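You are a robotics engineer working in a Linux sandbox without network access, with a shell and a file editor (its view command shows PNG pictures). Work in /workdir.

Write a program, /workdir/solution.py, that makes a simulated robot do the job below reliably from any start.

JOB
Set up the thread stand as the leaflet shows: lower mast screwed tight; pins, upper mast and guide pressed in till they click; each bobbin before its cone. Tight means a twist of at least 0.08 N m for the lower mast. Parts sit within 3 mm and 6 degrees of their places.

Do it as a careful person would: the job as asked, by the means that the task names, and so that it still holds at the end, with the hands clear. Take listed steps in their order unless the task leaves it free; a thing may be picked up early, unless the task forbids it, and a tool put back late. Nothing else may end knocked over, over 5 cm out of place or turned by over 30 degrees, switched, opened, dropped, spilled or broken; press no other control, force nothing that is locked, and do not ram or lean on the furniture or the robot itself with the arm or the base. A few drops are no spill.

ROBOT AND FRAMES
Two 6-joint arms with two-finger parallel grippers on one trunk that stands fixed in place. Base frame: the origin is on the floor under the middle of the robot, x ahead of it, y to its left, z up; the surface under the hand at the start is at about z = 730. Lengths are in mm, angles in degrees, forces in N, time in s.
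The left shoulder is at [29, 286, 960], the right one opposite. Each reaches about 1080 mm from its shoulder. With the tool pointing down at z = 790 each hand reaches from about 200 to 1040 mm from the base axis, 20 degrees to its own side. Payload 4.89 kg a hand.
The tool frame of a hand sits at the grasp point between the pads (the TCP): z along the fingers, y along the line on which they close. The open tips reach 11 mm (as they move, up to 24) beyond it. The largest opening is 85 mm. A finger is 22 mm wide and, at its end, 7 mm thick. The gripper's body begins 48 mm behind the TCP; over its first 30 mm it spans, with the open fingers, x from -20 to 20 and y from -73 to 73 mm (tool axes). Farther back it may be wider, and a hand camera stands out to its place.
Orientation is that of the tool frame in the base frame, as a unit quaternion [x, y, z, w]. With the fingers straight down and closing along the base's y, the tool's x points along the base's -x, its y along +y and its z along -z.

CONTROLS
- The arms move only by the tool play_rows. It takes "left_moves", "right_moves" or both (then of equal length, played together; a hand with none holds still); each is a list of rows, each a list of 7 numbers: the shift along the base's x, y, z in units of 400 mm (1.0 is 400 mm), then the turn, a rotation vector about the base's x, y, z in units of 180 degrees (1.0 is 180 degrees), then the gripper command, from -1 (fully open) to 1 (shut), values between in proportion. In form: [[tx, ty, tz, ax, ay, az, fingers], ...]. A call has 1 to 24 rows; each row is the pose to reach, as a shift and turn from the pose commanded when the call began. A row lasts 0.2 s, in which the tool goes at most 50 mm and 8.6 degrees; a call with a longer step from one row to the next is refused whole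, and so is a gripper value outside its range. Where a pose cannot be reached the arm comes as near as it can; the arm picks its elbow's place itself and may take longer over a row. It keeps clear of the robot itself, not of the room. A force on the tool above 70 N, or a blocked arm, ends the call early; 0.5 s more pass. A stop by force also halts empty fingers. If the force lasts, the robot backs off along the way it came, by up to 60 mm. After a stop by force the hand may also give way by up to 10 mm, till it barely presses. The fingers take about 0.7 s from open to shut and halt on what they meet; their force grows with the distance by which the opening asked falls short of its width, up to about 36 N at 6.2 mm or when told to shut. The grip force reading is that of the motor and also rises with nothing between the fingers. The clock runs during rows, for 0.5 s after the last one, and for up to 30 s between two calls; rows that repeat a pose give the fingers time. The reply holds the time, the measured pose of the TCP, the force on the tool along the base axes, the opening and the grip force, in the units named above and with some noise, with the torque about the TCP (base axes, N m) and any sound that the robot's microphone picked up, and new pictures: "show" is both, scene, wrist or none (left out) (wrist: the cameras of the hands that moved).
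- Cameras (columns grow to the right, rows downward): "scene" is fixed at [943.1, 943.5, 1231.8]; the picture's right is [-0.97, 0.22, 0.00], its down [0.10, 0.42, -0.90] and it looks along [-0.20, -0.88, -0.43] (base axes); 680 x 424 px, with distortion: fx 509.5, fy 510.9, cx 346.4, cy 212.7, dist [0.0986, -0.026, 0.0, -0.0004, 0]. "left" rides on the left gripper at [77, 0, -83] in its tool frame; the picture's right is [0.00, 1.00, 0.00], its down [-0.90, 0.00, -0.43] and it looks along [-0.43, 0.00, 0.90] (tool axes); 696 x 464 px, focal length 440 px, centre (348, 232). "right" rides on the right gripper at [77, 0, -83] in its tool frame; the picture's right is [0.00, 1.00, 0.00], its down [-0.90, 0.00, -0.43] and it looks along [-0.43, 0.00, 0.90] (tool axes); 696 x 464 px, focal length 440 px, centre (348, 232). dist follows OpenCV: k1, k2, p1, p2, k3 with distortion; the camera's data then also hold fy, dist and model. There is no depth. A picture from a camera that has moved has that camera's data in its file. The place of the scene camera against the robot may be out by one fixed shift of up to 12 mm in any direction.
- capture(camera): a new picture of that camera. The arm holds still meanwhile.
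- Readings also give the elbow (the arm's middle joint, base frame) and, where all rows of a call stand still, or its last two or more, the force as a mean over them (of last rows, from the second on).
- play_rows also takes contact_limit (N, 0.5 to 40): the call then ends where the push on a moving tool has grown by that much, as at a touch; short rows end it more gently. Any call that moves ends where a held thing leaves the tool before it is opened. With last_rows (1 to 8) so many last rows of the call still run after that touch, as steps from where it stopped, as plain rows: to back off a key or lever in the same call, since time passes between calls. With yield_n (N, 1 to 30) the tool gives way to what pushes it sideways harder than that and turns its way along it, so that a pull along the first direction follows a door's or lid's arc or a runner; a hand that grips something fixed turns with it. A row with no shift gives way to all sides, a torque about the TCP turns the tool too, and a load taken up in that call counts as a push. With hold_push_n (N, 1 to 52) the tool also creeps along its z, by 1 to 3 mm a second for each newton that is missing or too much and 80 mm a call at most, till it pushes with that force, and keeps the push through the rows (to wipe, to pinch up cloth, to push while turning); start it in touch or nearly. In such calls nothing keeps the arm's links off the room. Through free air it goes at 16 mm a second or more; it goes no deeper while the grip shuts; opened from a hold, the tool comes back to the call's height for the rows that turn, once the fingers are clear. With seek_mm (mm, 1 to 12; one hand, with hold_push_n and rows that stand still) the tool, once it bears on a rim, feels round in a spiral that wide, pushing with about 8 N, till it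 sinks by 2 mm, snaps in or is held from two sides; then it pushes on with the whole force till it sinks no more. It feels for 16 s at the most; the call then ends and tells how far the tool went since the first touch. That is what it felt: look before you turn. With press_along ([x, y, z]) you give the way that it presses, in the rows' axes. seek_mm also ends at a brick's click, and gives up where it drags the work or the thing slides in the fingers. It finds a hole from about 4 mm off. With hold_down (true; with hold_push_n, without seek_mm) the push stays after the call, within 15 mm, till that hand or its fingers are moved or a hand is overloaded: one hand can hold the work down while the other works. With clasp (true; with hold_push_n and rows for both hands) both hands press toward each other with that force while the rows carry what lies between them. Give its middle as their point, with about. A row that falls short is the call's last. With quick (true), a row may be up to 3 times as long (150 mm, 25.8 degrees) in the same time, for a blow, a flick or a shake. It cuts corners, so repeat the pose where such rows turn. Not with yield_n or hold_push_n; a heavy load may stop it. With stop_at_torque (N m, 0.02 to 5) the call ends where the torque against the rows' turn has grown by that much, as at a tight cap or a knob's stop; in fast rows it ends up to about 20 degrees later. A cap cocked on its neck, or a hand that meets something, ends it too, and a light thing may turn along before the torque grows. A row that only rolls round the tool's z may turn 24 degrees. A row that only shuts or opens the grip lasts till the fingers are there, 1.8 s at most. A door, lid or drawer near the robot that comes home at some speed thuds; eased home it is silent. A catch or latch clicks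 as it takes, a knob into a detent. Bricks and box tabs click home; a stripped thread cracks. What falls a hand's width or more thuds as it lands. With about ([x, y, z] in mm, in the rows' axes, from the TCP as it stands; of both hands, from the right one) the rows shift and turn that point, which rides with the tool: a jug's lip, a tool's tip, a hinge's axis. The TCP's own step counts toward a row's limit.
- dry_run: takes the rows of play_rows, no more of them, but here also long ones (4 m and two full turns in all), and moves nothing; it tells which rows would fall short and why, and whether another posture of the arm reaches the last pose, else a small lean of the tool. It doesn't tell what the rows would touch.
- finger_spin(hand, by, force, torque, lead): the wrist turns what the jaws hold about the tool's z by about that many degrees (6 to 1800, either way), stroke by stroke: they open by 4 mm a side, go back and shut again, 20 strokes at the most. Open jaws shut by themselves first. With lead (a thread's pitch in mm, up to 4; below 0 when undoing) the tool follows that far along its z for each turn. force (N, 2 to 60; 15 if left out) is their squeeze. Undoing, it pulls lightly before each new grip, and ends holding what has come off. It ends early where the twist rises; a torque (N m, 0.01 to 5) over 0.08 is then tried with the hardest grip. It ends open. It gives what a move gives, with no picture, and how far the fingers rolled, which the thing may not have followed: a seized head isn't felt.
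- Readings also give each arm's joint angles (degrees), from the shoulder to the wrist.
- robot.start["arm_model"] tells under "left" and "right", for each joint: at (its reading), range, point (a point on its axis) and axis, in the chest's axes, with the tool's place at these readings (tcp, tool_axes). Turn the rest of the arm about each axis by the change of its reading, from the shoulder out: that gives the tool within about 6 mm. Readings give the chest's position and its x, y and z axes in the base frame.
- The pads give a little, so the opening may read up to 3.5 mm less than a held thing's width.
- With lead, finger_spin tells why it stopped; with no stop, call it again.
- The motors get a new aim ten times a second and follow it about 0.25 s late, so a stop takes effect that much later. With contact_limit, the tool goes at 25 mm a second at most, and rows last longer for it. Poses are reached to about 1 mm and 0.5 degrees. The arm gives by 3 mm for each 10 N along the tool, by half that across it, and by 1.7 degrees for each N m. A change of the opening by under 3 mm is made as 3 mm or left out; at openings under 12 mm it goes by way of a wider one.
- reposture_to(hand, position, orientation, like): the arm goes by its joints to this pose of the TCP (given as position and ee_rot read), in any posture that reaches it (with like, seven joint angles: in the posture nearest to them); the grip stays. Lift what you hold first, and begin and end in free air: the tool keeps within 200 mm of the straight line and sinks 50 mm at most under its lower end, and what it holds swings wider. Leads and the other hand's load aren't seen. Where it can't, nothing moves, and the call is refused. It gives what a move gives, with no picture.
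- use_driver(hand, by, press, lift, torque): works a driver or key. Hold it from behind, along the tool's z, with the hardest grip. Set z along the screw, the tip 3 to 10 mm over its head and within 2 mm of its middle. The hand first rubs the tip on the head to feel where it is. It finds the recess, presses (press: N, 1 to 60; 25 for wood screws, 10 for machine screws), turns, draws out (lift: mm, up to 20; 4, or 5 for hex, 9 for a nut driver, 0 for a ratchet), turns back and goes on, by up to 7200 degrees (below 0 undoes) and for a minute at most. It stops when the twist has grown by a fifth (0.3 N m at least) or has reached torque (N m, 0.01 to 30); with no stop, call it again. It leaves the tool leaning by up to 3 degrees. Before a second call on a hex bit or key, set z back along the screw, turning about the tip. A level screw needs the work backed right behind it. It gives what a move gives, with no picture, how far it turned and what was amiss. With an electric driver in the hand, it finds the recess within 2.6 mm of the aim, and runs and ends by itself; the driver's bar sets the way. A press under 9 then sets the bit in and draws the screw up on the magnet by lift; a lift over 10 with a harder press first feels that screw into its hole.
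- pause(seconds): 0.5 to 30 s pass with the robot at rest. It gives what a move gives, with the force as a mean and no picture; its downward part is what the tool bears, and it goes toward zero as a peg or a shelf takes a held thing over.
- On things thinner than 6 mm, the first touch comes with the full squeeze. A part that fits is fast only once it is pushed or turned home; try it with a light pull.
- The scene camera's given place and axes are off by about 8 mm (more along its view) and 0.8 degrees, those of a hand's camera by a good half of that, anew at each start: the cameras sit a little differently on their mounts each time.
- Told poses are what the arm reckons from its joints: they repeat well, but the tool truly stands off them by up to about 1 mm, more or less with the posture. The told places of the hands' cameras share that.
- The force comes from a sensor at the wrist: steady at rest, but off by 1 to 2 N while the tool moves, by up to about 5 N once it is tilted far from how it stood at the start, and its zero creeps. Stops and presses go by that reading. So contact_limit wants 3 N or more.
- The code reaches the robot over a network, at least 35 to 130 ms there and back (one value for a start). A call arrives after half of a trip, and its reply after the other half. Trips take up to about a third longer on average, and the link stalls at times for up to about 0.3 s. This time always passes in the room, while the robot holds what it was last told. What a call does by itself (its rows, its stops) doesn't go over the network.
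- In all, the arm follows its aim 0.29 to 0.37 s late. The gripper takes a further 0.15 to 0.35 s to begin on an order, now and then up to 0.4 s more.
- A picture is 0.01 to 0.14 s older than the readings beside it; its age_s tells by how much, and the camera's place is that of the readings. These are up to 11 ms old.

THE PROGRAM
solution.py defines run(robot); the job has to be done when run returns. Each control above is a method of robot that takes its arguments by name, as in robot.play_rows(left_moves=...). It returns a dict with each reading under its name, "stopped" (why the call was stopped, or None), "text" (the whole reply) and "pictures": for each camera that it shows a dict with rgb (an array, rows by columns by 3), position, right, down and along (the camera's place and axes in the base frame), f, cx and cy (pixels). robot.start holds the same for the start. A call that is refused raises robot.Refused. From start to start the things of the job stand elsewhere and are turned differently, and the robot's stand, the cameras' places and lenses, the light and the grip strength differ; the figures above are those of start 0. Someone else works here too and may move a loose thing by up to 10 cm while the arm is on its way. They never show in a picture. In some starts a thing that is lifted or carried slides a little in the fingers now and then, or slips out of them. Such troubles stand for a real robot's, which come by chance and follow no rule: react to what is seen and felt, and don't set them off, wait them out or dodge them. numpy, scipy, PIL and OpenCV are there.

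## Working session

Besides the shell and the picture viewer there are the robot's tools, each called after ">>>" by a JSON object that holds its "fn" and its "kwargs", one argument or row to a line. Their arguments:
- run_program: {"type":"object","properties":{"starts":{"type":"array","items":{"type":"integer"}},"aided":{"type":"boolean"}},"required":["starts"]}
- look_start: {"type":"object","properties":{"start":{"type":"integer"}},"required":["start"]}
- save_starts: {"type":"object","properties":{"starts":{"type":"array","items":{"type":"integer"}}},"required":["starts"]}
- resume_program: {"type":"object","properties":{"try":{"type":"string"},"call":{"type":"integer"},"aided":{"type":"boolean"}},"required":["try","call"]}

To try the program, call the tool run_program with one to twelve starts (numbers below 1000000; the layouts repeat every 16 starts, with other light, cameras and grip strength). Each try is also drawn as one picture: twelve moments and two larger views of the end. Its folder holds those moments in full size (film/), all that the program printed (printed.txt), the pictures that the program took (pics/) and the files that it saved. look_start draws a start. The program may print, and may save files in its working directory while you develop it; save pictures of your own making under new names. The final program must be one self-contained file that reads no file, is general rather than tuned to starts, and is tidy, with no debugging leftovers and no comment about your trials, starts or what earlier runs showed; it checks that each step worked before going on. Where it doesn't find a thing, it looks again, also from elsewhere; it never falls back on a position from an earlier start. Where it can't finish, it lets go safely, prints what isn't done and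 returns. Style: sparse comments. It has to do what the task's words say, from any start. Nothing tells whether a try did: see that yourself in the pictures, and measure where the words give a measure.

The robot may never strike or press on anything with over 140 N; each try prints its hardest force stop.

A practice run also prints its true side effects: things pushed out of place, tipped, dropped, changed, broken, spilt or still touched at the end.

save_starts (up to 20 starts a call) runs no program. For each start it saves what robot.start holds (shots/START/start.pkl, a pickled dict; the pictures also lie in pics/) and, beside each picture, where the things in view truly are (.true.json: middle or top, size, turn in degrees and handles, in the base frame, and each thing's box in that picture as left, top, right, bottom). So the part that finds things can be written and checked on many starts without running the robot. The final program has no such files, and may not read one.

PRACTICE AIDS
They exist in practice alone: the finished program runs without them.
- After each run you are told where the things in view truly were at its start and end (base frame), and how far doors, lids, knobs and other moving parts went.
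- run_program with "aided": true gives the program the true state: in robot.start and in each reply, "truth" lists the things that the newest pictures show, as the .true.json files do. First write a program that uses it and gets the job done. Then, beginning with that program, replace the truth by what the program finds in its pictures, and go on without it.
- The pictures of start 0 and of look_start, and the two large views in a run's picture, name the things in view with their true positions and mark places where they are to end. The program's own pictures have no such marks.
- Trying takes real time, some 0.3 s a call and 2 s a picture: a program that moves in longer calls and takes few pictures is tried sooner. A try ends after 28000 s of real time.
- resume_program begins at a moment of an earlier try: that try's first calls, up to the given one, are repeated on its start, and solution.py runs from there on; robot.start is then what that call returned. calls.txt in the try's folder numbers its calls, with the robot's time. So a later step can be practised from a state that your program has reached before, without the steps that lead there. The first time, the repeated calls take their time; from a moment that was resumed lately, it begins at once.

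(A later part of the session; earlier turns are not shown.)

```bash
cd /workdir && cat src/60_job.py
```

```text
# ---------------------------------------------------------------- knowing the table

SURVEY = ((-360, -70), (-360, 130), (-120, 100), (120, 100), (360, 130), (360, -70), (120, -90), (-120, -90))


def beyond(frame, half, points):
    """How far the points lie outside the rectangle with these half sizes."""
    return np.max(abs(apply(inv(frame), points)[:, :2]) - half, 1)


class Bench:
    """What stands where, and the looking that keeps this up to date."""

    def __init__(self, robot):
        self.robot = robot
        self.hands = [Hand(robot, side) for side in SHOULDERS]
        self.hand = self.mat = self.stand = None
        self.parts = [Part(kind) for kind, _ in STEPS]
        self.debug = []  #D
        self.racks, self.first_views = [], []
        self.misses, self.bumps = [], []    # where a part was looked for in vain, and tool poses that met something

    def missing(self):
        held = [hand.load.part for hand in self.hands if hand.load]
        return [part for part in self.parts if part.pose is None and part not in held]

    def things(self, but=None):
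        things = [(part.kind.shape, part.pose) for part in self.parts if part.pose is not None and part is not but]
        if self.stand is not None:
            things += [(STUD, self.stand @ shift(0, STUD_Y))] + [(PEG, self.stand @ shift(x, PEG_Y)) for x in ROW]
        return things + self.racks

    def screens(self, but=None):
        """What may hide something from the camera."""
        load = self.hand.load
        held = [(load.part.kind.shape, self.hand.load_pose())] if load else []
        return self.things(but) + [(LEAFLET, self.mat @ LEAFLET_PLACE)] + held

    def ground(self):
        """The table, the mat and the stand's base."""
        solids = [box(-2000, 2000, -2000, 2000, -100, -MAT_HEIGHT, self.mat), box(-430, 430, -165, 165, -20, 0, self.mat)]
        return solids + ([] if self.stand is None else [box(-123, 123, -73, 73, -BASE_HEIGHT, 0, self.stand)])

    def obstacles(self, hand, but=None):
        other = self.hands[hand is self.hands[0]]
        other_pose = other.pose if hand is self.hand else self.parking(other)
        return furniture(self.mat) + solids_of(self.things(but)) + other.solids(other_pose)

    def travel(self, goal):
        """An empty hand crosses above everything; a load goes as low as is free, unless a part is unaccounted for."""
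        hand = self.hand
        lowest = self.mat[2, 3] + 170
        if norm(goal[:3, 3] - hand.pose[:3, 3]) < 60:
            lowest = 0
        elif hand.load:
            lowest = self.mat[2, 3] + 110 + hand.load.hold if self.missing() else 0
        hand.follow(route(hand, goal, self.ground() + self.obstacles(hand), lowest))

    def look(self, point, distance, **wishes):
        """A view of point from about this distance, in a list that is empty if the hand can't get one."""
        solids = self.obstacles(self.hand) + [box(-2000, 2000, -2000, 2000, -20, 120, self.mat)]
        for goal in viewpoints(self.hand, point, distance, solids, **wishes)[:4]:
            with suppress(Lost):
                self.travel(goal)
                return [self.hand.snap()]
        return []

    def survey(self, spots, distance=390, tilt=-28):
        return [view for x, y in spots for view in self.look(apply(self.mat, [x, y, 0]), distance, tilt=tilt)]

    def revisit(self):
        """Takes the first views again, each knowing what has changed since."""
        views = []
        for first in self.first_views:
            self.use(first.hand)
            if clearance(self.hand.balls(first.tool[None], WIDEST), self.obstacles(self.hand)) > 20:
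                with suppress(Lost):
                    self.travel(first.tool)
                    self.hand.set_fingers(WIDEST)
                    views.append(self.hand.snap())
                    views[-1].compare(first, self.mat)
        return views

    def parking(self, hand):
        """The hand drawn in and swung outwards until it is well away from the mat."""
        side = 1 if hand.side == "left" else -1
        for swing in range(-15, 121, 15):
            goal = shift(*SHOULDERS[hand.side]) @ turn(Z, side * swing) @ shift(400, 0, 170) @ FINGERS_DOWN
            x, y, _ = apply(inv(self.mat), goal[:3, 3])
            if np.hypot(max(abs(x) - 450, 0), max(abs(y - 50) - 230, 0)) > 500:
                break
        return goal

    def park(self, hand):
        self.hand = hand
        if norm(self.parking(hand)[:3, 3] - hand.pose[:3, 3]) > 20:
            self.travel(self.parking(hand))

    def use(self, hand):
        if hand is not self.hand:
            self.park(self.hands[hand is self.hands[0]])
            self.hand = hand
        if self.stand is not None and not hand.calibrated:
            self.calibrate(self.survey(((-130, 50), (130, 50), (0, -100))))

    def move_stand(self, stand):
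        for part in self.parts:
            if part.seated:
                part.pose = stand @ inv(self.stand) @ part.pose
        self.stand = stand

    def base_in_view(self, view):
        """The share of the base's gilding that nothing hides."""
        points = apply(self.stand, BASE_GILDING.points)
        return np.mean(view.sees(points) & in_sight(points, view.camera[:3, 3], self.screens()))

    def check_stand(self, view, least=0.6):
        """Refines the stand's pose by a view. False if the view doesn't bear it out."""
        leeway = (1.5, 1.5, 0.3, 0.02, 0.02, 0.3)
        stand, support = fit(BASE_GILDING, self.stand, [view], leeway, (8, 6, 4, 3, 2), self.screens())
        print("  stand %.2f/%.2f" % (support, self.base_in_view(view)), (stand[:3, 3] - self.stand[:3, 3]).round(1), end="")  #D
        if support > least:
            self.move_stand(stand)
        return support > least

    def find_stand(self):
        """Looks at the stand from high above and, if it has been moved, finds it anew."""
        known = self.stand
        for x in (0, -90, 90):
            for view in self.look(apply(known, [x, 0, 0]), 450, tilt=-28):
                if self.base_in_view(view) < 0.2 or self.check_stand(view):
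                    return
                stand, _ = find_base(view, self.mat)
                yaw = wrap(2 * (heading(stand[:3, 0]) - heading(known[:3, 0]))) / 2
                self.move_stand(pose([*stand[:2, 3], known[2, 3]], (turn(Z, yaw) @ known)[:3, :3]))
                if self.base_in_view(view) > 0.5 and self.check_stand(view, 0.8):
                    return
                self.move_stand(known)
        raise Lost("the stand is not where it was")

    def calibrate(self, views):
        """Finds how the camera truly sits on the hand, from views of the base's gilding from all round."""
        middle = self.stand[:3, 3]
        outward = heading(middle - SHOULDERS[self.hand.side])
        for yaw, tilt, distance in ((140, 15, 280), (70, -15, 300), (0, 30, 300), (-70, -15, 300), (-140, 15, 280)):
            views += self.look(middle, distance, yaw=outward + yaw, tilt=tilt)
        known = any(hand.calibrated for hand in self.hands)
        leeway = (0.5, 0.5, 0.3, 0.02, 0.02, 0.1) if known else (10, 10, 5, 0.05, 0.05, 2)
        reaches = (12, 10, 8, 6, 4, 3, 2, 2)
        stand, support = fit(BASE_GILDING, self.stand, views, leeway, reaches, self.things(), hand=self.hand)
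        print("calib", self.hand.side, len(views), round(support, 2), stand[:3, 3].round(1), round(heading(stand[:3, 0]), 2))  #D
        if support < 0.5:
            self.hand.mount = np.eye(4)
            raise Lost(f"the {self.hand.side} camera doesn't see the base well")
        self.move_stand(stand)
        self.hand.calibrated = True

    def get_bearings(self):
        """Finds the mat and the base, looking farther afield if need be, and then the parts."""
        views = [View(self.robot.start["pictures"][hand.side], hand) for hand in self.hands]
        self.mat, self.stand = find_mat(views), None
        for afield in ([], [(600, 600), (650, 100)], [(650, -100), (600, -600)], [(350, 800), (850, 300)]):
            spots = [np.array([x, y, TABLE_Z]) for x, y in afield]
            middle = np.mean(spots, 0) if spots else self.mat[:3, 3]
            self.use(min(self.hands, key=lambda hand: norm(SHOULDERS[hand.side] - middle)))
            views += [view for spot in spots for view in self.look(spot, 520)]
            self.mat = find_mat(views)
            above = self.survey([(0, 0)], 500)
            views += above
            self.mat = find_mat(views)
            stand, support = find_base(above[0], self.mat) if above else (None, 0)
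            if support > 0.55:
                break
        else:
            raise Lost("the base is nowhere in sight")
        self.stand = facing_robot(stand)
        surveyed = self.survey(SURVEY)
        guess, self.mat = self.mat, find_mat(views + surveyed)
        if norm(self.mat[:3, 3] - guess[:3, 3]) > 40:
            surveyed = self.survey(SURVEY)
        views = above + surveyed
        self.calibrate(views)
        self.mat[2, 3] = self.stand[2, 3] - BASE_HEIGHT
        self.mat = fit(MAT_EDGES, self.mat, views, (15, 15, 0.01, 0.01, 0.01, 3), (24, 16, 12, 8, 5, 3))[0]
        print("mat", (inv(self.stand) @ self.mat)[:3, 3].round(1))  #D
        self.first_views = views
        self.spot(views)
        if self.missing():
            self.search()

    def level(self, kind, T):
        """T set to stand or lie flat on the table, mat or base if it nearly does so, else None."""
        middle = apply(T, kind.shape.middle)
        for tilt in (0, kind.lying):
            if abs(angle(T[:3, 2], Z) - tilt) < (3 if kind.shape.size > 40 else 9):
                yaw = heading(np.cross(Z, T[:3, 2]) if tilt and kind is not GUIDE else T[:3, 0])
                for top in self.mat[2, 3] + np.array([-MAT_HEIGHT, 0, BASE_HEIGHT]):
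                    rest = turn(Z, yaw) @ resting(kind.shape, tilt, 360, top)[0]
                    if abs(apply(rest, kind.shape.middle)[2] - middle[2]) < 2.5:
                        return moved(rest, middle * [1, 1, 0])

    def rack_at(self, T):
        return next((R for _, R in self.racks if T[2, 2] > 0.9 and norm(T[:3, 3] - R[:3, 3]) < 10), None)

    def refit(self, part, T, views, reaches=(5, 4, 3, 2, 2)):
        """A loose part's pose near T by these views, and how well they bear it out."""
        kind, flat, rack = part.kind, self.level(part.kind, T), self.rack_at(T)
        screens = [(shape, S) for shape, S in self.screens(part) if S is not rack]
        shape = LYING_PIN if kind is PIN and T[2, 2] < 0.7 else kind.shape if rack is None else kind.stored
        T, leeway = (T, (3, 3, 3, 5, 5, 5)) if flat is None else (flat, (3, 3, 0.3, 0.1, 0.1, 3))
        return fit(shape, T, views, leeway, reaches, screens, kind.shape.middle[2])

    def guesses(self, plan, kind, fallen):
        """Likely shapes and poses of a part: standing or leaning over an edge and, if asked, lying or propped up."""
        points = plan.points()
        off_mat, off_base = beyond(self.mat, (430, 165), points), beyond(self.stand, (123, 73), points)
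        x, y, _ = apply(inv(self.mat), points).T
        free = (abs(x) > 215) | (y < 172)
        for part in self.parts:
            if part.pose is not None and not part.seated:
                free &= norm((points - apply(part.pose, part.kind.shape.middle))[:, :2], axis=1) > 10
        shape, fine, yaw_step = kind.shape, 3 if kind is GUIDE else 360, int(np.clip(240 / kind.shape.size, 3, 12))
        grounds = [(0, (off_mat < 6) & (off_base > -6), off_base),
                   (-MAT_HEIGHT, off_mat > -12, off_mat),
                   (BASE_HEIGHT, off_base < 6, None)]
        for ground, region, off_step in grounds[:3 if fallen else 1 if kind is GUIDE else 2]:
            tries = [(kind.stored, resting(shape, 0, fine, ground), region)]
            if shape.size < 35 and off_step is not None and (fallen or ground):
                leaning = resting(shape, 18, 90, ground) + resting(shape, 33, 90, ground)
                tries.append((shape, leaning, region & (off_step < 20)))
            if fallen and kind.rack:
                tries.append((shape, resting(shape, 0, fine, ground), region))
            if fallen:
                tries.append((shape, resting(shape, kind.lying, yaw_step, ground), region))
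            if fallen and shape.size > 35 and not ground:
                tries += [(shape, rests, free) for rests in propped(kind, yaw_step)]
            for outline, rests, allowed in tries:
                for T in plan.candidates(outline, rests, allowed & free, 12 if kind.rack else 6):
                    yield LYING_PIN if kind is PIN and T[2, 2] < 0.7 else outline, T

    def sightings(self, views, plan, kind, fallen):
        """Where the views show this kind: the shape seen, its pose, its support and the views that show it best."""
        screens, changes = self.screens(), [view.changes for view in views if view.changes]
        reaches = (12, 8, 5, 4, 3, 2) if fallen and kind is GUIDE else (5, 4, 3, 2)
        for shape, T in self.guesses(plan, kind, fallen):
            near = best_views(kind, T, views, screens)
            flat = fit(shape, T, near, (4, 4, 0.3, 0.1, 0.1, 4), (5, 4, 3, 2), screens) if T[2, 2] > 0.99 else (T, 0)
            T, support = fit(shape, T, near, (4, 4, 3, 6, 6, 4), reaches, screens, kind.shape.middle[2])
            if flat[1] > support - 0.04:
                T, support = flat
            if support > 0.55 and T[2, 2] < 0.7 and kind.width < 22:
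                # The edges of mat and base can pass for a small lying part, but they were there from the outset.
                new = fit(shape, T, best_views(kind, T, changes, screens, 0.4), np.full(6, 0.3), (2,), screens)[1]
                self.debug.append((kind.name, support, new, T))  #D
                support *= np.interp(new, (0.25, 0.5), (0.5, 1.1))
            support *= 0.9 ** self.missed(kind, T)
            if support > 0.55:
                yield shape, T, support, near

    def has_room(self, kind, T):
        """Could a part be at T, given the ground and the things already found?"""
        balls = kind.shape.balls_at(T)[:, None]
        others = [(part.kind.shape, part.pose) for part in self.parts if part.pose is not None]
        gaps = clearance(balls, solids_of(others + ([] if kind.rack else self.racks)))
        above_ground = clearance(balls, self.ground()).min() > -4.5
        return above_ground and gaps.min() > -2 - kind.shape.size / 10 and np.median(gaps) > 3

    def spot(self, views, least=0.66):
        """Finds missing parts in the views, by outline and colour; the best-seen get first claim on a place."""
        bare = apply(self.mat, grid(np.arange(-410, 411, 12), np.arange(-145, 146, 12), [0]))
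        bare = bare[beyond(self.stand, (123, 73), bare) > 10]
        changes = [view.changes for view in views if view.changes]
        whole, changed = (Plan(some, self.mat @ shift(0, 45), (500, 270), 2) for some in (views, changes))
        for plan, fallen in ((whole, False), (changed, True), (whole, True)):
            found, seen = [], {}
            for kind in dict.fromkeys(part.kind for part in self.missing() if plan.views):
                if kind.shape not in seen:
                    seen[kind.shape] = list(self.sightings(views, plan, kind, fallen))
                found += [(support * colour_match(kind, T, near, bare), kind, shape, T, near)
                          for shape, T, support, near in seen[kind.shape]]
            for score, kind, shape, T, near in sorted(found, key=lambda f: -f[0]):
                part = next((part for part in self.missing() if part.kind is kind), None)
                if part and score > (least if fallen else 0.76) and self.has_room(kind, T):
                    if kind.rack and shape is kind.stored and self.rack_at(T) is None:
                        self.racks.append((kind.rack, aligned(T, Z)))
                    part.pose = self.refit(part, T, near)[0]
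                    self.hand.reply["time_s"] < 70 and score > 0.72 or print("  spot", kind.name, round(score, 2), apply(inv(self.mat), apply(part.pose, kind.shape.middle)).round(), round(angle(part.pose[:3, 2], Z)))  #D

    def review(self, views, but=None):
        """Checks the loose parts against the views; one that is not where it was becomes missing."""
        for part in self.parts:
            if part.pose is None or part.seated or part is but:
                continue
            if near := best_views(part.kind, part.pose, views, self.screens(part), 0.7):
                T, support = self.refit(part, part.pose, near, (6, 4, 3, 2, 2))
                if support < 0.51:
                    print("  GONE", part.kind.name, round(support, 2), apply(inv(self.mat), part.pose[:3, 3]).round())  #D
                    self.miss(part)
                elif len(near) > 1:
                    part.pose = T

    def glance(self, but=None):
        """A view from where the hand is, which also shows whether any other part has been moved."""
        view = self.hand.snap()
        self.review([view], but)
        return view

    def miss(self, part):
        """Notes that the part was not found where it was thought to be."""
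        self.misses.append(apply(part.pose, part.kind.shape.middle))
        part.pose = None

    def missed(self, kind, T):
        """How often a part has been looked for in vain at T."""
        return sum(norm(apply(T, kind.shape.middle) - miss) < 15 for miss in self.misses)

    def search(self, point=None):
        """Looks for what is missing: given a point, round it and for changes; then all over the mat, then aslant."""
        rounds = [(lambda: self.survey(SURVEY), 0.66), (lambda: self.survey(SURVEY, 330, 15), 0.56)]
        if point is not None:
            around = apply(inv(self.mat), point)[:2] + [(-90, -50), (90, -50), (0, 90)]
            rounds[:0] = (lambda: self.survey(around, 330), 0.7), (self.revisit, 0.66)
        views = []
        for looks, least in rounds:
            views += looks()
            self.review(views)
            self.spot(views, least)
            if not self.missing():
                break
```

```bash
cd /workdir && sed -n 1,290p src/70_job.py
```

```text
# ---------------------------------------------------------------- handling a part

# Where to try for a hole, in a widening spiral; the camera is less sure along the tool's x than across it.
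PROBES = [0.55 * np.sqrt(k) * turn(Z, 137.5 * k)[:3, 0] * [1.5, 1, 0] for k in range(16)]


@dataclass
class Rest:
    pose: np.ndarray
    release: np.ndarray     # where the part is let go; a squat one that leans there tips upright
    travel: float = 0
    cost: float = 0


class Handler(Bench):
    """Takes parts up and puts them down."""

    def judge(self, hand, part, place, rise, held=False):
        """Makes a function that tells the cost of each grasp on the part at place; a blocked view adds to it."""
        solids, ground = self.obstacles(hand, part), self.ground()
        if beyond(self.stand, (123, 73), [place[:3, 3]]) > 0:
            solids += ground[2:]
        if part.kind.brim:
            ground.append(box(-30, 30, -30, 30, 0, part.kind.brim, place))
        body = part.kind.shape.balls_at(place)[::3, :3]
        screens = [(shape, T) for shape, T in self.things(part) if 5 < norm(T[:2, 3] - place[:2, 3]) < 200]

        def costs(grasps):
            cost = stance(hand, part.kind, place, grasps, rise, ground, solids, held)
            for i in np.flatnonzero(np.isfinite(cost)):
                tool = place @ grasps[i]
                cost[i] += 2.5 * np.mean(~in_sight(body, (tool @ shift(z=-STAND_OFF) @ CAMERA)[:3, 3], screens))
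                cost[i] += 4 * sum(norm(twist_between(tool, bump) * np.repeat([1, 35], 3)) < 16 for bump in self.bumps)
            return cost
        return costs

    def plan(self, parts, place, travel):
        """The cost of taking one of the parts to place (inf: there is no way), and the best part, hand and grasp for it."""
        best, choice = np.inf, None
        for hand, part in product(sorted(self.hands, key=lambda hand: hand is not self.hand), parts):
            taking, putting = self.judge(hand, part, part.pose, 25), self.judge(hand, part, place, travel)
            for cost, grasps in grips(part.kind):
                cost += 0 if hand is self.hand else 3
                if cost >= best:
                    break
                total = cost + taking(grasps)
                if total.min() < best:
                    total += putting(grasps) if part.kind is GUIDE else putting(grasps).min()
                if total.min() < best:
                    best, choice = total.min(), (part, hand, grasps[total.argmin()])
        return best, choice

    def grip(self, part, grasp):
        """Takes a last look at the part from close by, then closes the fingers on it."""
        hand, kind = self.hand, part.kind
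        hand.fingers = min(hand.fingers, kind.width + SPARE)
        self.travel(part.pose @ grasp @ shift(z=-STAND_OFF))
        hand.set_fingers(kind.width + SPARE)
        view = self.glance(part)
        for nudges in ([0], [-6, 0, 6]):
            starts = [moved(part.pose, by) for by in grid(nudges, nudges, [0])]
            T, support = best_of(self.refit(part, start, [view], (10, 8, 6, 4, 3, 2)) for start in starts)
            if support > 0.7:
                break
        print(" close %.2f" % support, (T[:3, 3] - part.pose[:3, 3]).round(1), round(angle(T[:3, 2], part.pose[:3, 2]), 1), end="")  #D
        if support < (0.44 if self.missed(kind, T) else 0.52):
            self.miss(part)
            raise Lost("it is not where it was")
        part.pose = T if kind is GUIDE else pose(T[:3, 3], aligned(part.pose, T[:3, 2])[:3, :3])
        goal = part.pose @ grasp
        hand.move(goal @ shift(z=-STAND_OFF + 15))
        hand.feel(goal[:3, 3] - hand.pose[:3, 3], 6, 5)
        if norm(goal[:3, 3] - hand.pose[:3, 3]) > 2.5:
            self.bumps.append(goal)
            hand.back_off()
            raise Lost("the fingers met something on their way to it")
        if kind.rack and part.pose[2, 2] < 0.5:
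            # A lying rod is held well only if the fingertips reach right down to the ground.
            hand.feel(9 * goal[:3, 2], 4, 1.5)
            hand.relax()
        hand.set_fingers(0)
        print(" grip %.1f/%.1f %.0fN" % (hand.opening, kind.width, hand.reply[hand.side + "_gripper_force"]))  #D
        if not -4.5 < hand.opening - kind.width < 4:
            self.bumps.append(goal)
            if support < 0.75 or hand.opening < kind.width:
                self.miss(part)
            hand.back_off()
            raise Lost("the fingers didn't close on it")

    def take(self, part, hand, grasp):
        print("plan", part.kind.name, hand.side, "cost 0 tilt %.0f" % np.degrees(np.arcsin(np.clip(-grasp[2, 0], -1, 1))), "tip %.1f" % (grasp @ [0, 0, fingertip(part.kind.width), 1])[2], end="")  #D
        self.use(hand)
        self.grip(part, grasp)
        hand.load = load = Load(part, inv(hand.pose) @ part.pose, hand.opening)
        # Closing, the pads have drawn the part's axis into the plane midway between them.
        middle = load.inside @ shift(z=load.hold)
        load.inside = moved(aligned(middle, middle[:3, 2] * [1, 0, 1]), -middle[1, 3] * Y) @ shift(z=-load.hold)
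        up = part.pose[:3, 2] if part.kind.rack and part.pose[2, 2] > 0.9 else Z
        part.pose = None
        if hand.feel(30 * up, 9, 5):
            self.let_go()
            raise Lost("it is stuck")
        self.glance()

    def check_load(self, view):
        """Measures how the part lies in the fingers. Between the pads it may sink, roll and, less likely, swivel."""
        load = self.hand.load
        kind, screens = load.part.kind, self.things()
        middle, down = apply(load.inside, load.hold * Z), unit(-view.tool[2, :3] * [1, 0, 1])

        def fitted(inside, play, reaches):
            leeway = (play, 0.5, play, 0.4, play, 0.4)
            T, support = fit(kind.shape, view.tool @ inside, [view], leeway, reaches, screens, load.hold, held=True)
            inside = inv(view.tool) @ T
            aside = np.cross(apply(inside, load.hold * Z) - middle, down)[1]
            return inside, support - 0.015 * (angle(inside[:3, 2], load.inside[:3, 2]) + abs(aside))

        inside, support = fitted(load.inside, 0.6, (4, 3, 2, 2))
        null = support  #D
        if support < 0.8:
            sinks, rolls = (range(0, 7, 3), range(-15, 16, 3)) if kind is GUIDE else (range(-3, 22, 3), [0])
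            slides = [shift(*middle + sunk * down) @ turn(Y, swivel) @ shift(*-middle) @ load.inside @ turn(Z, roll)
                      for sunk, swivel, roll in grid(sinks, (-10, -5, -2, 0, 2, 5, 10), rolls)]
            slid = fitted(best_of(fitted(slide, 2, (8, 6, 4, 2)) for slide in slides)[0], 1.5, (4, 3, 2, 2))
            if slid[1] > support + 0.1:
                inside, support = slid
        d = twist_between(load.inside @ shift(z=kind.hold), inside @ shift(z=kind.hold)); print(" hand %.2f %.2f" % (null, support), d[:3].round(1), np.degrees(d[4]).round(1), "SLID" * int(null != support), end="")  #D
        if support > 0.35:
            load.inside = inside

    def tool_at(self, place, travel):
        """The best pose of the tool for putting its load at place, or None."""
        hand, load = self.hand, self.hand.load
        grasps = (SPINS[:1] if load.part.kind is GUIDE else SPINS) @ inv(load.inside)
        cost = self.judge(hand, load.part, place, travel, held=True)(grasps)
        cost += abs(posture(hand.side, place @ grasps)[1] - posture(hand.side, hand.pose[None])[1]) / 200
        return place @ grasps[cost.argmin()] if np.isfinite(cost.min()) else None

    def sighting(self, tool, entry):
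        """A free pose near tool from which the load doesn't hide the point entry."""
        hand, load = self.hand, self.hand.load
        shifts = grid(*[(-150, -100, -60, -40, -20, 0, 20, 40, 60, 100, 150)] * 2, (0, 25, 50))
        poses = np.array([moved(tool, s) for s in shifts[np.argsort(norm(shifts, axis=1))]])
        gaps = clearance(hand.balls(poses, load=load.balls()), self.ground() + self.obstacles(hand))
        ring = entry + 7 * SPINS[::3, :3, 0]
        others = [(shape, T) for shape, T in self.things() if norm(T[:2, 3] - entry[:2]) > 5]
        for T in poses[(gaps > min(gaps[0] - 0.5, 10)) & (posture(hand.side, poses)[0] < 0.95)]:
            x, y, z = apply(inv(T @ CAMERA), ring).T
            things = [(load.part.kind.shape, T @ load.inside)] + others
            if np.all((abs(x / z) < 0.6) & (y / z > -0.45) & (y / z < 0.1) & in_sight(ring, (T @ CAMERA)[:3, 3], things)):
                return T
        return tool

    def carry(self, place, travel):
        """Brings the load close above place and measures it there. Returns the view."""
        hand = self.hand
        for _ in range(3):
            tool = self.tool_at(place, travel)
            if tool is None:
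                raise Lost("it can't be put there with this grip")
            self.travel(self.sighting(moved(tool, (travel + 10) * Z), place[:3, 3] + travel * Z))
            view = self.glance()
            self.check_load(view)
            if angle(hand.load_pose()[:3, 2], place[:3, 2]) < 3:
                break
        return view

    def thread(self, entry, axes):
        """Sets the load, turned to these axes, on the point entry; if it bears on a rim, lifts it and tries close by."""
        hand = self.hand
        for k, probe in enumerate(PROBES):
            spot = entry + apply(turn(Z, heading(hand.pose[:3, 1]) - 90), probe)
            (hand.move if k else self.travel)(pose(spot + 6 * Z, axes) @ inv(hand.load.inside))
            hand.feel(-14 * Z, 6, 2, first=(spot - hand.load_pose()[:3, 3]) * [1, 1, 0])
            print("  sunk %.1f" % (entry[2] - hand.load_pose()[2, 3]), (hand.load_pose()[:2, 3] - entry[:2]).round(1), end="")  #D
            if entry[2] - hand.load_pose()[2, 3] > 3.6:
                return
        raise Lost("it doesn't go in")

    def lower(self, place, travel, lean=np.zeros(3), short=0):
        """Slides the load down to place, drawing a leaning post upright. Returns how far above place it stopped."""
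        hand = self.hand

        def left():
            return hand.load_pose()[2, 3] - place[2, 3]

        axes = (place if hand.load.part.kind is GUIDE else aligned(hand.load_pose(), place[:3, 2]))[:3, :3]
        if travel:
            self.thread(place[:3, 3] + travel * Z + lean, axes)
        else:
            self.travel(pose(place[:3, 3] + 6 * Z, axes) @ inv(hand.load.inside))
        if norm(lean) > 1.2:
            hand.feel(-lean, 6)
        if left() > 20:
            hand.feel((8 - left()) * Z, 10, 5)
        if short or not hand.load.part.kind.click:
            hand.push_down(max(left() - short, 0) + 1, 4)
        print("  left %.1f" % left(), hand.reply[hand.side + "_ft_force"], end="")  #D
        return left()

    def square(self, place):
        """Turns the load about its axis until it points the way place does."""
        hand = self.hand
        self.check_load(hand.snap())
        T = hand.load_pose()
        off = wrap(heading(place[:3, 0]) - heading(T[:3, 0]))
        print("  square %.1f" % off, end="")  #D
        if abs(off) > 1:
            hand.move(T @ turn(Z, off) @ inv(T) @ hand.aim)

    def let_go(self):
        self.hand.load.part.pose = self.hand.load_pose()
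        self.hand.back_off()

    def clutter(self, but):
        """All that stands on or round the mat."""
        return furniture(self.mat) + solids_of(self.things(but)) + self.ground()[2:]

    def ease(self, points, part):
        """How well the hands would get at the part at each point: worse near other things, far out or off the mat."""
        room = [clearance(np.c_[points + height * Z, np.full(len(points), radius)][:, None], self.clutter(part))
                for height, radius in ((0, 70), (100, 100))]
        reach = np.min([norm(points - shoulder, axis=1) for shoulder in SHOULDERS.values()], 0)
        off_mat = np.maximum(beyond(self.mat, (400, 135), points), 0)
        return np.minimum(room, 0).sum(0) - 0.4 * np.maximum(reach - 750, 0) - off_mat

    def rests(self, part, near):
        """Free places to put a part down for a while: upright ones first, lying ones last."""
        kind, spots = part.kind, []
        points = apply(self.mat, grid(range(-380, 381, 20), range(-120, 121, 20), [0]))
        for point in points[np.argsort(norm(points - near, axis=1) - 8 * self.ease(points, part))]:
            if len(spots) < 6 and all(norm(point - spot) > 90 for spot in spots + [near]):
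                spots.append(point)
        stands = [moved(aligned(self.mat, Z), spot - self.mat[:3, 3]) for spot in spots]
        if kind.rack:
            filled = [self.rack_at(other.pose) for other in self.parts if other.pose is not None]
            empty = [T for shape, T in self.racks if shape is kind.rack and not any(T is R for R in filled)]
            rests = [Rest(T, T, kind.rack.top) for T in empty]
        else:
            rests = [Rest(T @ spin, T @ spin) for T in stands for spin in SPINS[::6 if kind is GUIDE else 24]]
        if kind.shape.size < 35:
            rim = kind.shape.pieces[0].radii[0]
            on_rim = shift(y=-rim) @ turn(X, 40) @ shift(y=rim)
            rests += [Rest(T, T @ spin @ on_rim, cost=5) for T in stands for spin in SPINS[::6]]
        if kind is not GUIDE:
            lying = [moved(T, spot) for spot in spots[:4] for T in resting(kind.shape, kind.lying, 90, 0)]
            rests += [Rest(T, T, cost=10) for T in lying]
        solids = self.clutter(part)
        return [rest for rest in rests if rest.travel or clearance(kind.shape.balls_at(rest.release)[None], solids)[0] > 15]

    def put_down(self, rest):
        part = self.hand.load.part
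        self.carry(rest.release, rest.travel)
        self.lower(rest.release, rest.travel, short=0.1)
        self.let_go()
        part.pose = rest.pose

    def get_rid(self):
        """Puts the load down at the first free place that this grip allows."""
        for rest in self.rests(self.hand.load.part, self.hand.pose[:3, 3]):
            if self.tool_at(rest.release, rest.travel) is not None:
                return self.put_down(rest)
        raise Lost("there is nowhere to put it down")

    def relays(self, part, place):
        """Rests by way of which the part can get to place, each with its cost and how to take the part there."""
        for rest in self.rests(part, (part.pose[:3, 3] + place[:3, 3]) / 2):
            cost, choice = self.plan([part], rest.release, rest.travel)
            if choice and np.isfinite(onward := self.plan([Part(part.kind, rest.pose)], place, part.kind.travel)[0]):
                yield cost + rest.cost + onward, choice, rest

    def can_take(self, part, without=None):
        """Could the part be lifted at all, were that other part out of the way?"""
        parts, self.parts = self.parts, [other for other in self.parts if other is not without]
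        choice = self.plan([part], part.pose, 0)[1]
        self.parts = parts
        return choice is not None

    def set_aside(self, part):
        """Moves the part to a free place. False if there is no way."""
        for rest in self.rests(part, part.pose[:3, 3]) if self.can_take(part) else ():
            if choice := self.plan([part], rest.release, rest.travel)[1]:
                print("  ASIDE", part.kind.name)  #D
                self.take(*choice)
                self.put_down(rest)
                return True
        return False

    def neighbours(self, part):
        """The loose parts that hem this one in, the worst first."""
```

```bash
cd /workdir && sed -n 290,570p src/70_job.py
```

```text
        """The loose parts that hem this one in, the worst first."""
        def slack(other):
            swollen = part.kind.shape.balls_at(part.pose)[None] + [0, 0, 0, 100]
            return clearance(swollen, solids_of([(other.kind.shape, other.pose)]))[0] + 100 - 0.7 * other.kind.shape.top

        others = [other for other in self.parts if other.pose is not None and not other.seated and other is not part]
        return sorted((other for other in others if slack(other) < 30), key=slack)

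    def free(self, part):
        """Betters the lie of a part that can't be taken to its place: moves it, or what is in the way, or pushes it."""
        near = self.neighbours(part)
        for other in [part] + [other for other in near if self.can_take(part, without=other)]:
            if self.set_aside(other):
                return True
        return self.shove(part) or any(map(self.set_aside, near))

    def outlets(self, part):
        """Level shifts that bring the part unhindered to where the hands get at it better, the best first."""
        solids = furniture(self.mat) + solids_of(self.things(part)) + self.ground()
        shifts = np.vstack([0 * X] + [length * SPINS[:, :3, 0] for length in (35, 70, 110)])
        balls = part.kind.shape.balls_at(moved(part.pose, 3 * Z))
        steps = np.c_[shifts, np.zeros(len(shifts))][:, None]
        gaps = np.min([clearance(balls + f * steps, solids) for f in np.linspace(0, 1, 12)], 0)
        worth = self.ease(apply(part.pose, part.kind.shape.middle) + shifts, part) - 0.05 * norm(shifts, axis=1)
        return [shifts[i] for i in np.argsort(-worth) if i and worth[i] > worth[0] - 10 and gaps[i] > min(gaps[0] - 1.5, 0)]

    def shoves(self, part):
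        """Ways to push the part along the ground with shut fingers: the hand, its first pose and its shift."""
        shape, ground = part.kind.shape, self.ground()
        balls, own = shape.balls_at(part.pose), solids_of([(shape, part.pose)])
        levels = [z for z in np.min(balls[:, 2] - balls[:, 3]) + np.array([2, 10.5, 18]) if z < balls[:, 2].max()]
        turns = np.array([shift(z=z + PAD_HALF * np.sin(np.radians(tilt))) @ tool_turn(yaw, tilt) @ shift(z=-fingertip(0))
                          for tilt, z, yaw in grid((0, 15, 30, 45), levels, range(0, 360, 30))])
        for by, along in product(self.outlets(part), (0, 0.4, -0.4, 0.75, -0.75) if shape.size > 35 else (0,)):
            way, point = unit(by), apply(part.pose, shape.middle + along * shape.size * Z) * [1, 1, 0]
            met = balls[abs(np.cross(balls[:, :3] - point, way)[:, 2]) < PAD_HALF + 3]
            for hand, lead in product(self.hands, (12.5, 19)):
                starts = shift(*point - way * (np.max((point - met[:, :3]) @ way, initial=0) + lead)) @ turns
                # Fingers that lean along the push would ride up on the part and jam it.
                starts = starts[(abs(starts[:, :3, 2] @ way + 0.1) < 0.2) & (clearance(hand.balls(starts, 0), own) > 1.5)]
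                solids, push = self.obstacles(hand, part), by + 8 * way
                for share, back in ((0, 0), (1, 0), (0.67, 0), (0.33, 0), (0, 35), (0, STAND_OFF)):
                    if len(starts):
                        poses = shift(*share * push) @ starts @ shift(z=-back)
                        at = hand.balls(poses, 0)
                        clear = (clearance(at, solids) > 2.5) & (clearance(at, ground) > 0.5)
                        starts = starts[clear & (posture(hand.side, poses)[0] < 0.9)]
                if len(starts):
                    yield hand, starts[0], push

    def shove(self, part):
        """Pushes the part some way towards more room, after which it has to be found anew. False if there is no way."""
        for hand, start, push in islice(self.shoves(part), 1):
            print("  SHOVE", part.kind.name, hand.side, push.round(), round(angle(start[:3, 2], -Z)))  #D
            self.use(hand)
            hand.fingers = 0
            self.travel(start @ shift(z=-STAND_OFF))
            if not hand.feel(STAND_OFF * start[:3, 2], 5, 5):
                hand.feel(push, 5, 4)
                hand.move(moved(hand.pose, -5 * unit(push)))
            part.pose = None
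            hand.back_off()
        return part.pose is None

    def fetch(self, parts, place):
        """Takes up one of the parts so that it can go to place, if need be by way of a rest and a new grip."""
        part, travel = parts[0], parts[0].kind.travel
        _, choice = self.plan(parts, place, travel)
        if not choice and self.can_take(part) and (relays := list(islice(self.relays(part, place), 3))):
            _, choice, rest = min(relays, key=lambda relay: relay[0])
            self.take(*choice)
            self.put_down(rest)
            _, choice = self.plan(parts, place, travel)
        if not choice:
            raise Lost("it first had to be freed" if self.free(part) else "there is no way to take it")
        self.take(*choice)


# ---------------------------------------------------------------- the job

TIGHT = 0.16    # N m
TRIES = 9


class Job(Handler):
    @property
    def done(self):
        return sum(part.seated for part in self.parts)

    @property
    def clicked(self):
        """Has a click been heard in this step?"""
        return any(hand.clicked for hand in self.hands)

    def loose(self, kind):
        return [part for part in self.parts if part.kind is kind and part.pose is not None and not part.seated]

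    def locate(self, part, place, views, play=2.4):
        """Where the views show a part near place, given the play of pins and masts, and how well they bear it out."""
        pivot = part.kind.shape.top - 120
        screens = self.screens(part)
        leans, turns = np.arange(-play, play + 0.1, 1.2), (-3, 0, 3) if part.kind is GUIDE else (0,)
        starts = [place @ shift(z=pivot) @ turn(X, a) @ turn(Y, b) @ turn(Z, c) @ shift(z=-pivot)
                  for a, b, c in grid(leans, leans, turns)]
        leeway = (0.3, 0.3, 0.3, 1, 1, 1)
        return best_of(fit(part.kind.shape, T, views, leeway, (6, 4, 3, 2), screens, pivot) for T in starts)

    def shows(self, part, place, views):
        """Do the views show the part at place? A pin or mast may lean: what is put on it next draws it upright."""
        T, support = self.locate(part, place, views)
        point = np.zeros(3) if part.kind.rack else part.kind.shape.middle
        print(" seat %.2f" % support, (apply(inv(place) @ T, part.kind.shape.top * Z) - part.kind.shape.top * Z).round(1), end="")  #D
        return support > 0.58 and norm(apply(T, point) - apply(place, point)) < 3

    def lean(self, place, view):
        """How far the top of the pin or mast that stands at place is off its axis."""
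        posts = [part for part in self.parts
                 if part.seated and part.kind.click and norm(part.pose[:2, 3] - place[:2, 3]) < 5]
        for post in sorted(posts, key=lambda part: -part.pose[2, 3])[:1]:
            T, support = self.locate(post, post.pose, [view])
            top = post.kind.shape.top * Z
            print("  lean %.2f" % support, (apply(T, top) - apply(post.pose, top)).round(1), end="")  #D
            if support > 0.6:
                return (apply(T, top) - apply(post.pose, top)) * [1, 1, 0]
        return np.zeros(3)

    def insert(self, seat):
        """Puts the load in its seat and lets go. True if it is home."""
        hand, kind = self.hand, self.hand.load.part.kind
        view = self.carry(self.stand @ seat, kind.travel)
        if self.base_in_view(view) > 0.08 and not self.check_stand(view):
            self.find_stand()
            view = self.carry(self.stand @ seat, kind.travel)
        place = self.stand @ seat
        hand.clicked = False
        left = self.lower(place, kind.travel, self.lean(place, view), kind.thread)
        if kind.click and not hand.clicked:
            if kind is GUIDE:
                self.square(place)
            hand.push_down(left, kind.click)
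            left = hand.load_pose()[2, 3] - place[2, 3]
            print("  push left %.1f" % left, hand.clicked, hand.reply[hand.side + "_ft_force"], end="")  #D
        if left > kind.thread + 4 and not hand.clicked:
            raise Lost(f"it sticks {left:.0f} mm above its seat")
        self.let_go()
        return hand.clicked or not (kind.click or kind.thread)

    def from_above(self, part, height, opening):
        """The best pose of the tool in the part's frame with the fingers straight down and their tips at this height."""
        tools = SPINS @ shift(z=height) @ FINGERS_DOWN @ shift(z=-fingertip(opening))
        strain, roll, *_ = posture(self.hand.side, part.pose @ tools)
        gap = clearance(self.hand.balls(part.pose @ tools, opening + SPARE), self.obstacles(self.hand, part))
        return tools[np.argmin(abs(roll) / 100 + strain + np.maximum(15 - gap, 0))]

    def tighten(self, part):
        """Grips the lower mast from straight above and screws it down. True once the twist is there."""
        hand = self.hand
        self.grip(part, self.from_above(part, part.kind.hold - part.kind.depth, part.kind.width))
        hand.play(paced(line(hand.aim, hand.aim @ turn(Z, 120)), 10), hold_push_n=5)
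        for _ in range(3):
            reply = hand.note(self.robot.finger_spin(hand=hand.side, by=1800, force=20, torque=TIGHT, lead=1.25))
            print("  spin", reply["fingers rolled"], reply["stopped"], hand.pose[:3, 3].round(1))  #D
            if reply["stopped"]:
                break
        hand.set_fingers(part.kind.width + SPARE)
        hand.back_off()
        return "torque" in (reply["stopped"] or "")

    def press(self, part):
        """Presses on the part's top with a shut finger's tip. True once it clicks."""
        hand = self.hand
        tool = part.pose @ self.from_above(part, part.kind.shape.top + 12, 0) @ shift(y=3)
        hand.set_fingers(0)
        self.travel(tool)
        hand.clicked = False
        for force in (28, 38):
            if not hand.clicked:
                hand.push_down(hand.pose[2, 3] - tool[2, 3] + 12, force)
                print("  PRESS", force, hand.clicked, hand.reply[hand.side + "_ft_force"], (hand.pose[2, 3] - tool[2, 3]).round(1), end="")  #D
        hand.back_off()
        return hand.clicked

    def do_step(self, kind, seat):
        """One try at a step, going on from wherever the last one ended."""
        part = next((part for part in self.loose(kind) if part.is_at(self.stand @ seat)), None)
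        home = self.clicked if kind.click else not kind.thread
        if part is None:
            if not (self.hand.load or self.loose(kind)):
                raise Lost("it is nowhere in sight")
            if not self.hand.load:
                in_the_way = [part for part in self.loose(kind) if beyond(self.stand, (123, 73), [part.pose[:3, 3]]) < 0]
                self.fetch(in_the_way or self.loose(kind), self.stand @ seat)
            part = self.hand.load.part
            home = self.insert(seat)
        part.pose = place = self.stand @ seat
        if not home:
            part.pose = moved(place, kind.thread * Z)
            home = self.tighten(part) if kind.thread else self.press(part)
            part.pose = place
        if not (self.shows(part, place, [self.glance(part)]) or self.shows(part, place, self.look_at(kind, place))):
            part.pose = None
            raise Lost("it is not seen in its seat")
        if not home:
            raise Lost("it isn't tight" if kind.thread else "it hasn't clicked")
        part.seated = True
        for hand in self.hands:
            hand.clicked = False
        print("  OK t %.0f" % self.hand.reply["time_s"])  #D

    def look_at(self, kind, place):
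        front, point = heading(self.stand[:3, 1]), apply(place, kind.shape.middle)
        return [view for yaw in (-50, 50) for view in self.look(point, 260, yaw=front + yaw, tilt=10)]

    def recover(self, kind, seat, regrip):
        """Lifts the load clear after a mishap or, with an empty hand, looks for whatever is not where it was."""
        hand, place = self.hand, self.stand @ seat
        point = hand.pose[:3, 3] * [1, 1, 0] + self.mat[2, 3] * Z
        at_seat = norm(point[:2] - place[:2, 3]) < 40
        hand.relax()
        if hand.load:
            hand.feel(max(place[2, 3] + kind.travel + 10 - hand.load_pose()[2, 3] if at_seat else 0, 10) * Z, 12, 5)
            if regrip:
                self.get_rid()
            return
        hand.set_fingers(max(hand.opening, kind.width + SPARE))
        for part in [part for part in self.missing() if part.kind is kind and at_seat][:1]:
            views = self.look_at(kind, place)
            T, support = best_of(self.locate(part, moved(place, rise * Z), views, 4.8) for rise in (0, 4, 8))
            print("  AT SEAT %.2f" % support, (T[:3, 3] - place[:3, 3]).round(1), round(angle(T[:3, 2], Z), 1))  #D
            if support > 0.58:
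                part.pose = place if self.clicked else T
                return
        self.search(point)

    def assemble(self):
        """Takes the steps in their order, each only once the one before it has worked."""
        for kind, seat in STEPS[self.done:]:
            for attempt in range(TRIES):
                try:
                    if attempt:
                        self.recover(kind, shift(*seat), regrip=attempt % 3 == 0)
                    elif self.missing():
                        self.search(self.misses[-1] if self.misses else None)
                    self.do_step(kind, shift(*seat))
                    break
                except Lost as trouble:
                    print(f"{kind.name}: {trouble}")
            else:
                raise Lost(f"the {kind.name} could not be fitted")

    def withdraw(self):
        """Puts down whatever is held and takes the hand away."""
        if self.hand.load:
            self.hand.relax()
            self.hand.feel(20 * Z, 12, 5)
            self.get_rid()
        elif self.hand.fingers < 1 < self.hand.opening:
            self.hand.back_off()
        self.park(self.hand)


def retried(action, tries):
    for _ in range(tries - 1):
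        try:
            return action()
        except Lost as trouble:
            print(f"Trying again: {trouble}")
    return action()


def run(robot):
    job = Job(robot)
    try:
        retried(job.get_bearings, 2)
        job.assemble()
    except Exception as trouble:
        print(f"Stopped: {trouble}. Not done:", ", ".join(kind.name for kind, _ in STEPS[job.done:]))
    try:
        retried(job.withdraw, 3)
    except Lost as trouble:
        print(f"The hand could not be withdrawn: {trouble}")
```

```bash
cd /workdir && ls runs/037_start214/pics | tail -60 | grep png | tr '\n' ' '; cat dev/calls.py; python3 dev/calls.py runs/037_start214 70 140 | cut -c1-220
```

```text
055_left.png 057_left.png 060_left.png 066_left.png 068_left.png 077_left.png 090_left.png 092_left.png 098_left.png 102_left.png 105_left.png 107_left.png 109_left.png 111_left.png 115_left.png 117_left.png 119_left.png 121_left.png 123_left.png 126_left.png 128_left.png 130_left.png 132_left.png 135_left.png 138_left.png 140_left.png 142_left.png 144_left.png 148_left.png 154_left.png import pickle,sys,numpy as np
r=pickle.load(open(sys.argv[1]+'/rec.pkl','rb')); side=sys.argv[4] if len(sys.argv)>4 else 'left'
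t0=None
for i,(n,k,o) in enumerate(r['log'],1):
    if int(sys.argv[2])<=i<=int(sys.argv[3]):
        if n=='capture': print(i,'capture'); continue
        rows=k.get(side+'_moves'); d=np.round(np.array(rows[-1][:3])*400,1).tolist() if rows else ''
        extra=[l for l in o['text'].splitlines() if l.startswith(('heard','stopped'))]
        print(i,'t%.1f'%o['time_s'],n if n!='play_rows' else '%dr'%len(rows or []),d,{a:b for a,b in k.items() if 'moves' not in a} or '',o[side+'_position'],'F',o[side+'_ft_force'],'w',o[side+'_opening'],' '.join(e[:8]+'..'+e[-28:] if len(e)>40 else e for e in extra))Traceback (most recent call last):
  File "/workdir/dev/calls.py", line 2, in <module>
    r=pickle.load(open(sys.argv[1]+'/rec.pkl','rb')); side=sys.argv[4] if len(sys.argv)>4 else 'left'
                  ~~~~^^^^^^^^^^^^^^^^^^^^^^^^^^^^^
FileNotFoundError: [Errno 2] No such file or directory: 'runs/037_start214/rec.pkl'
```

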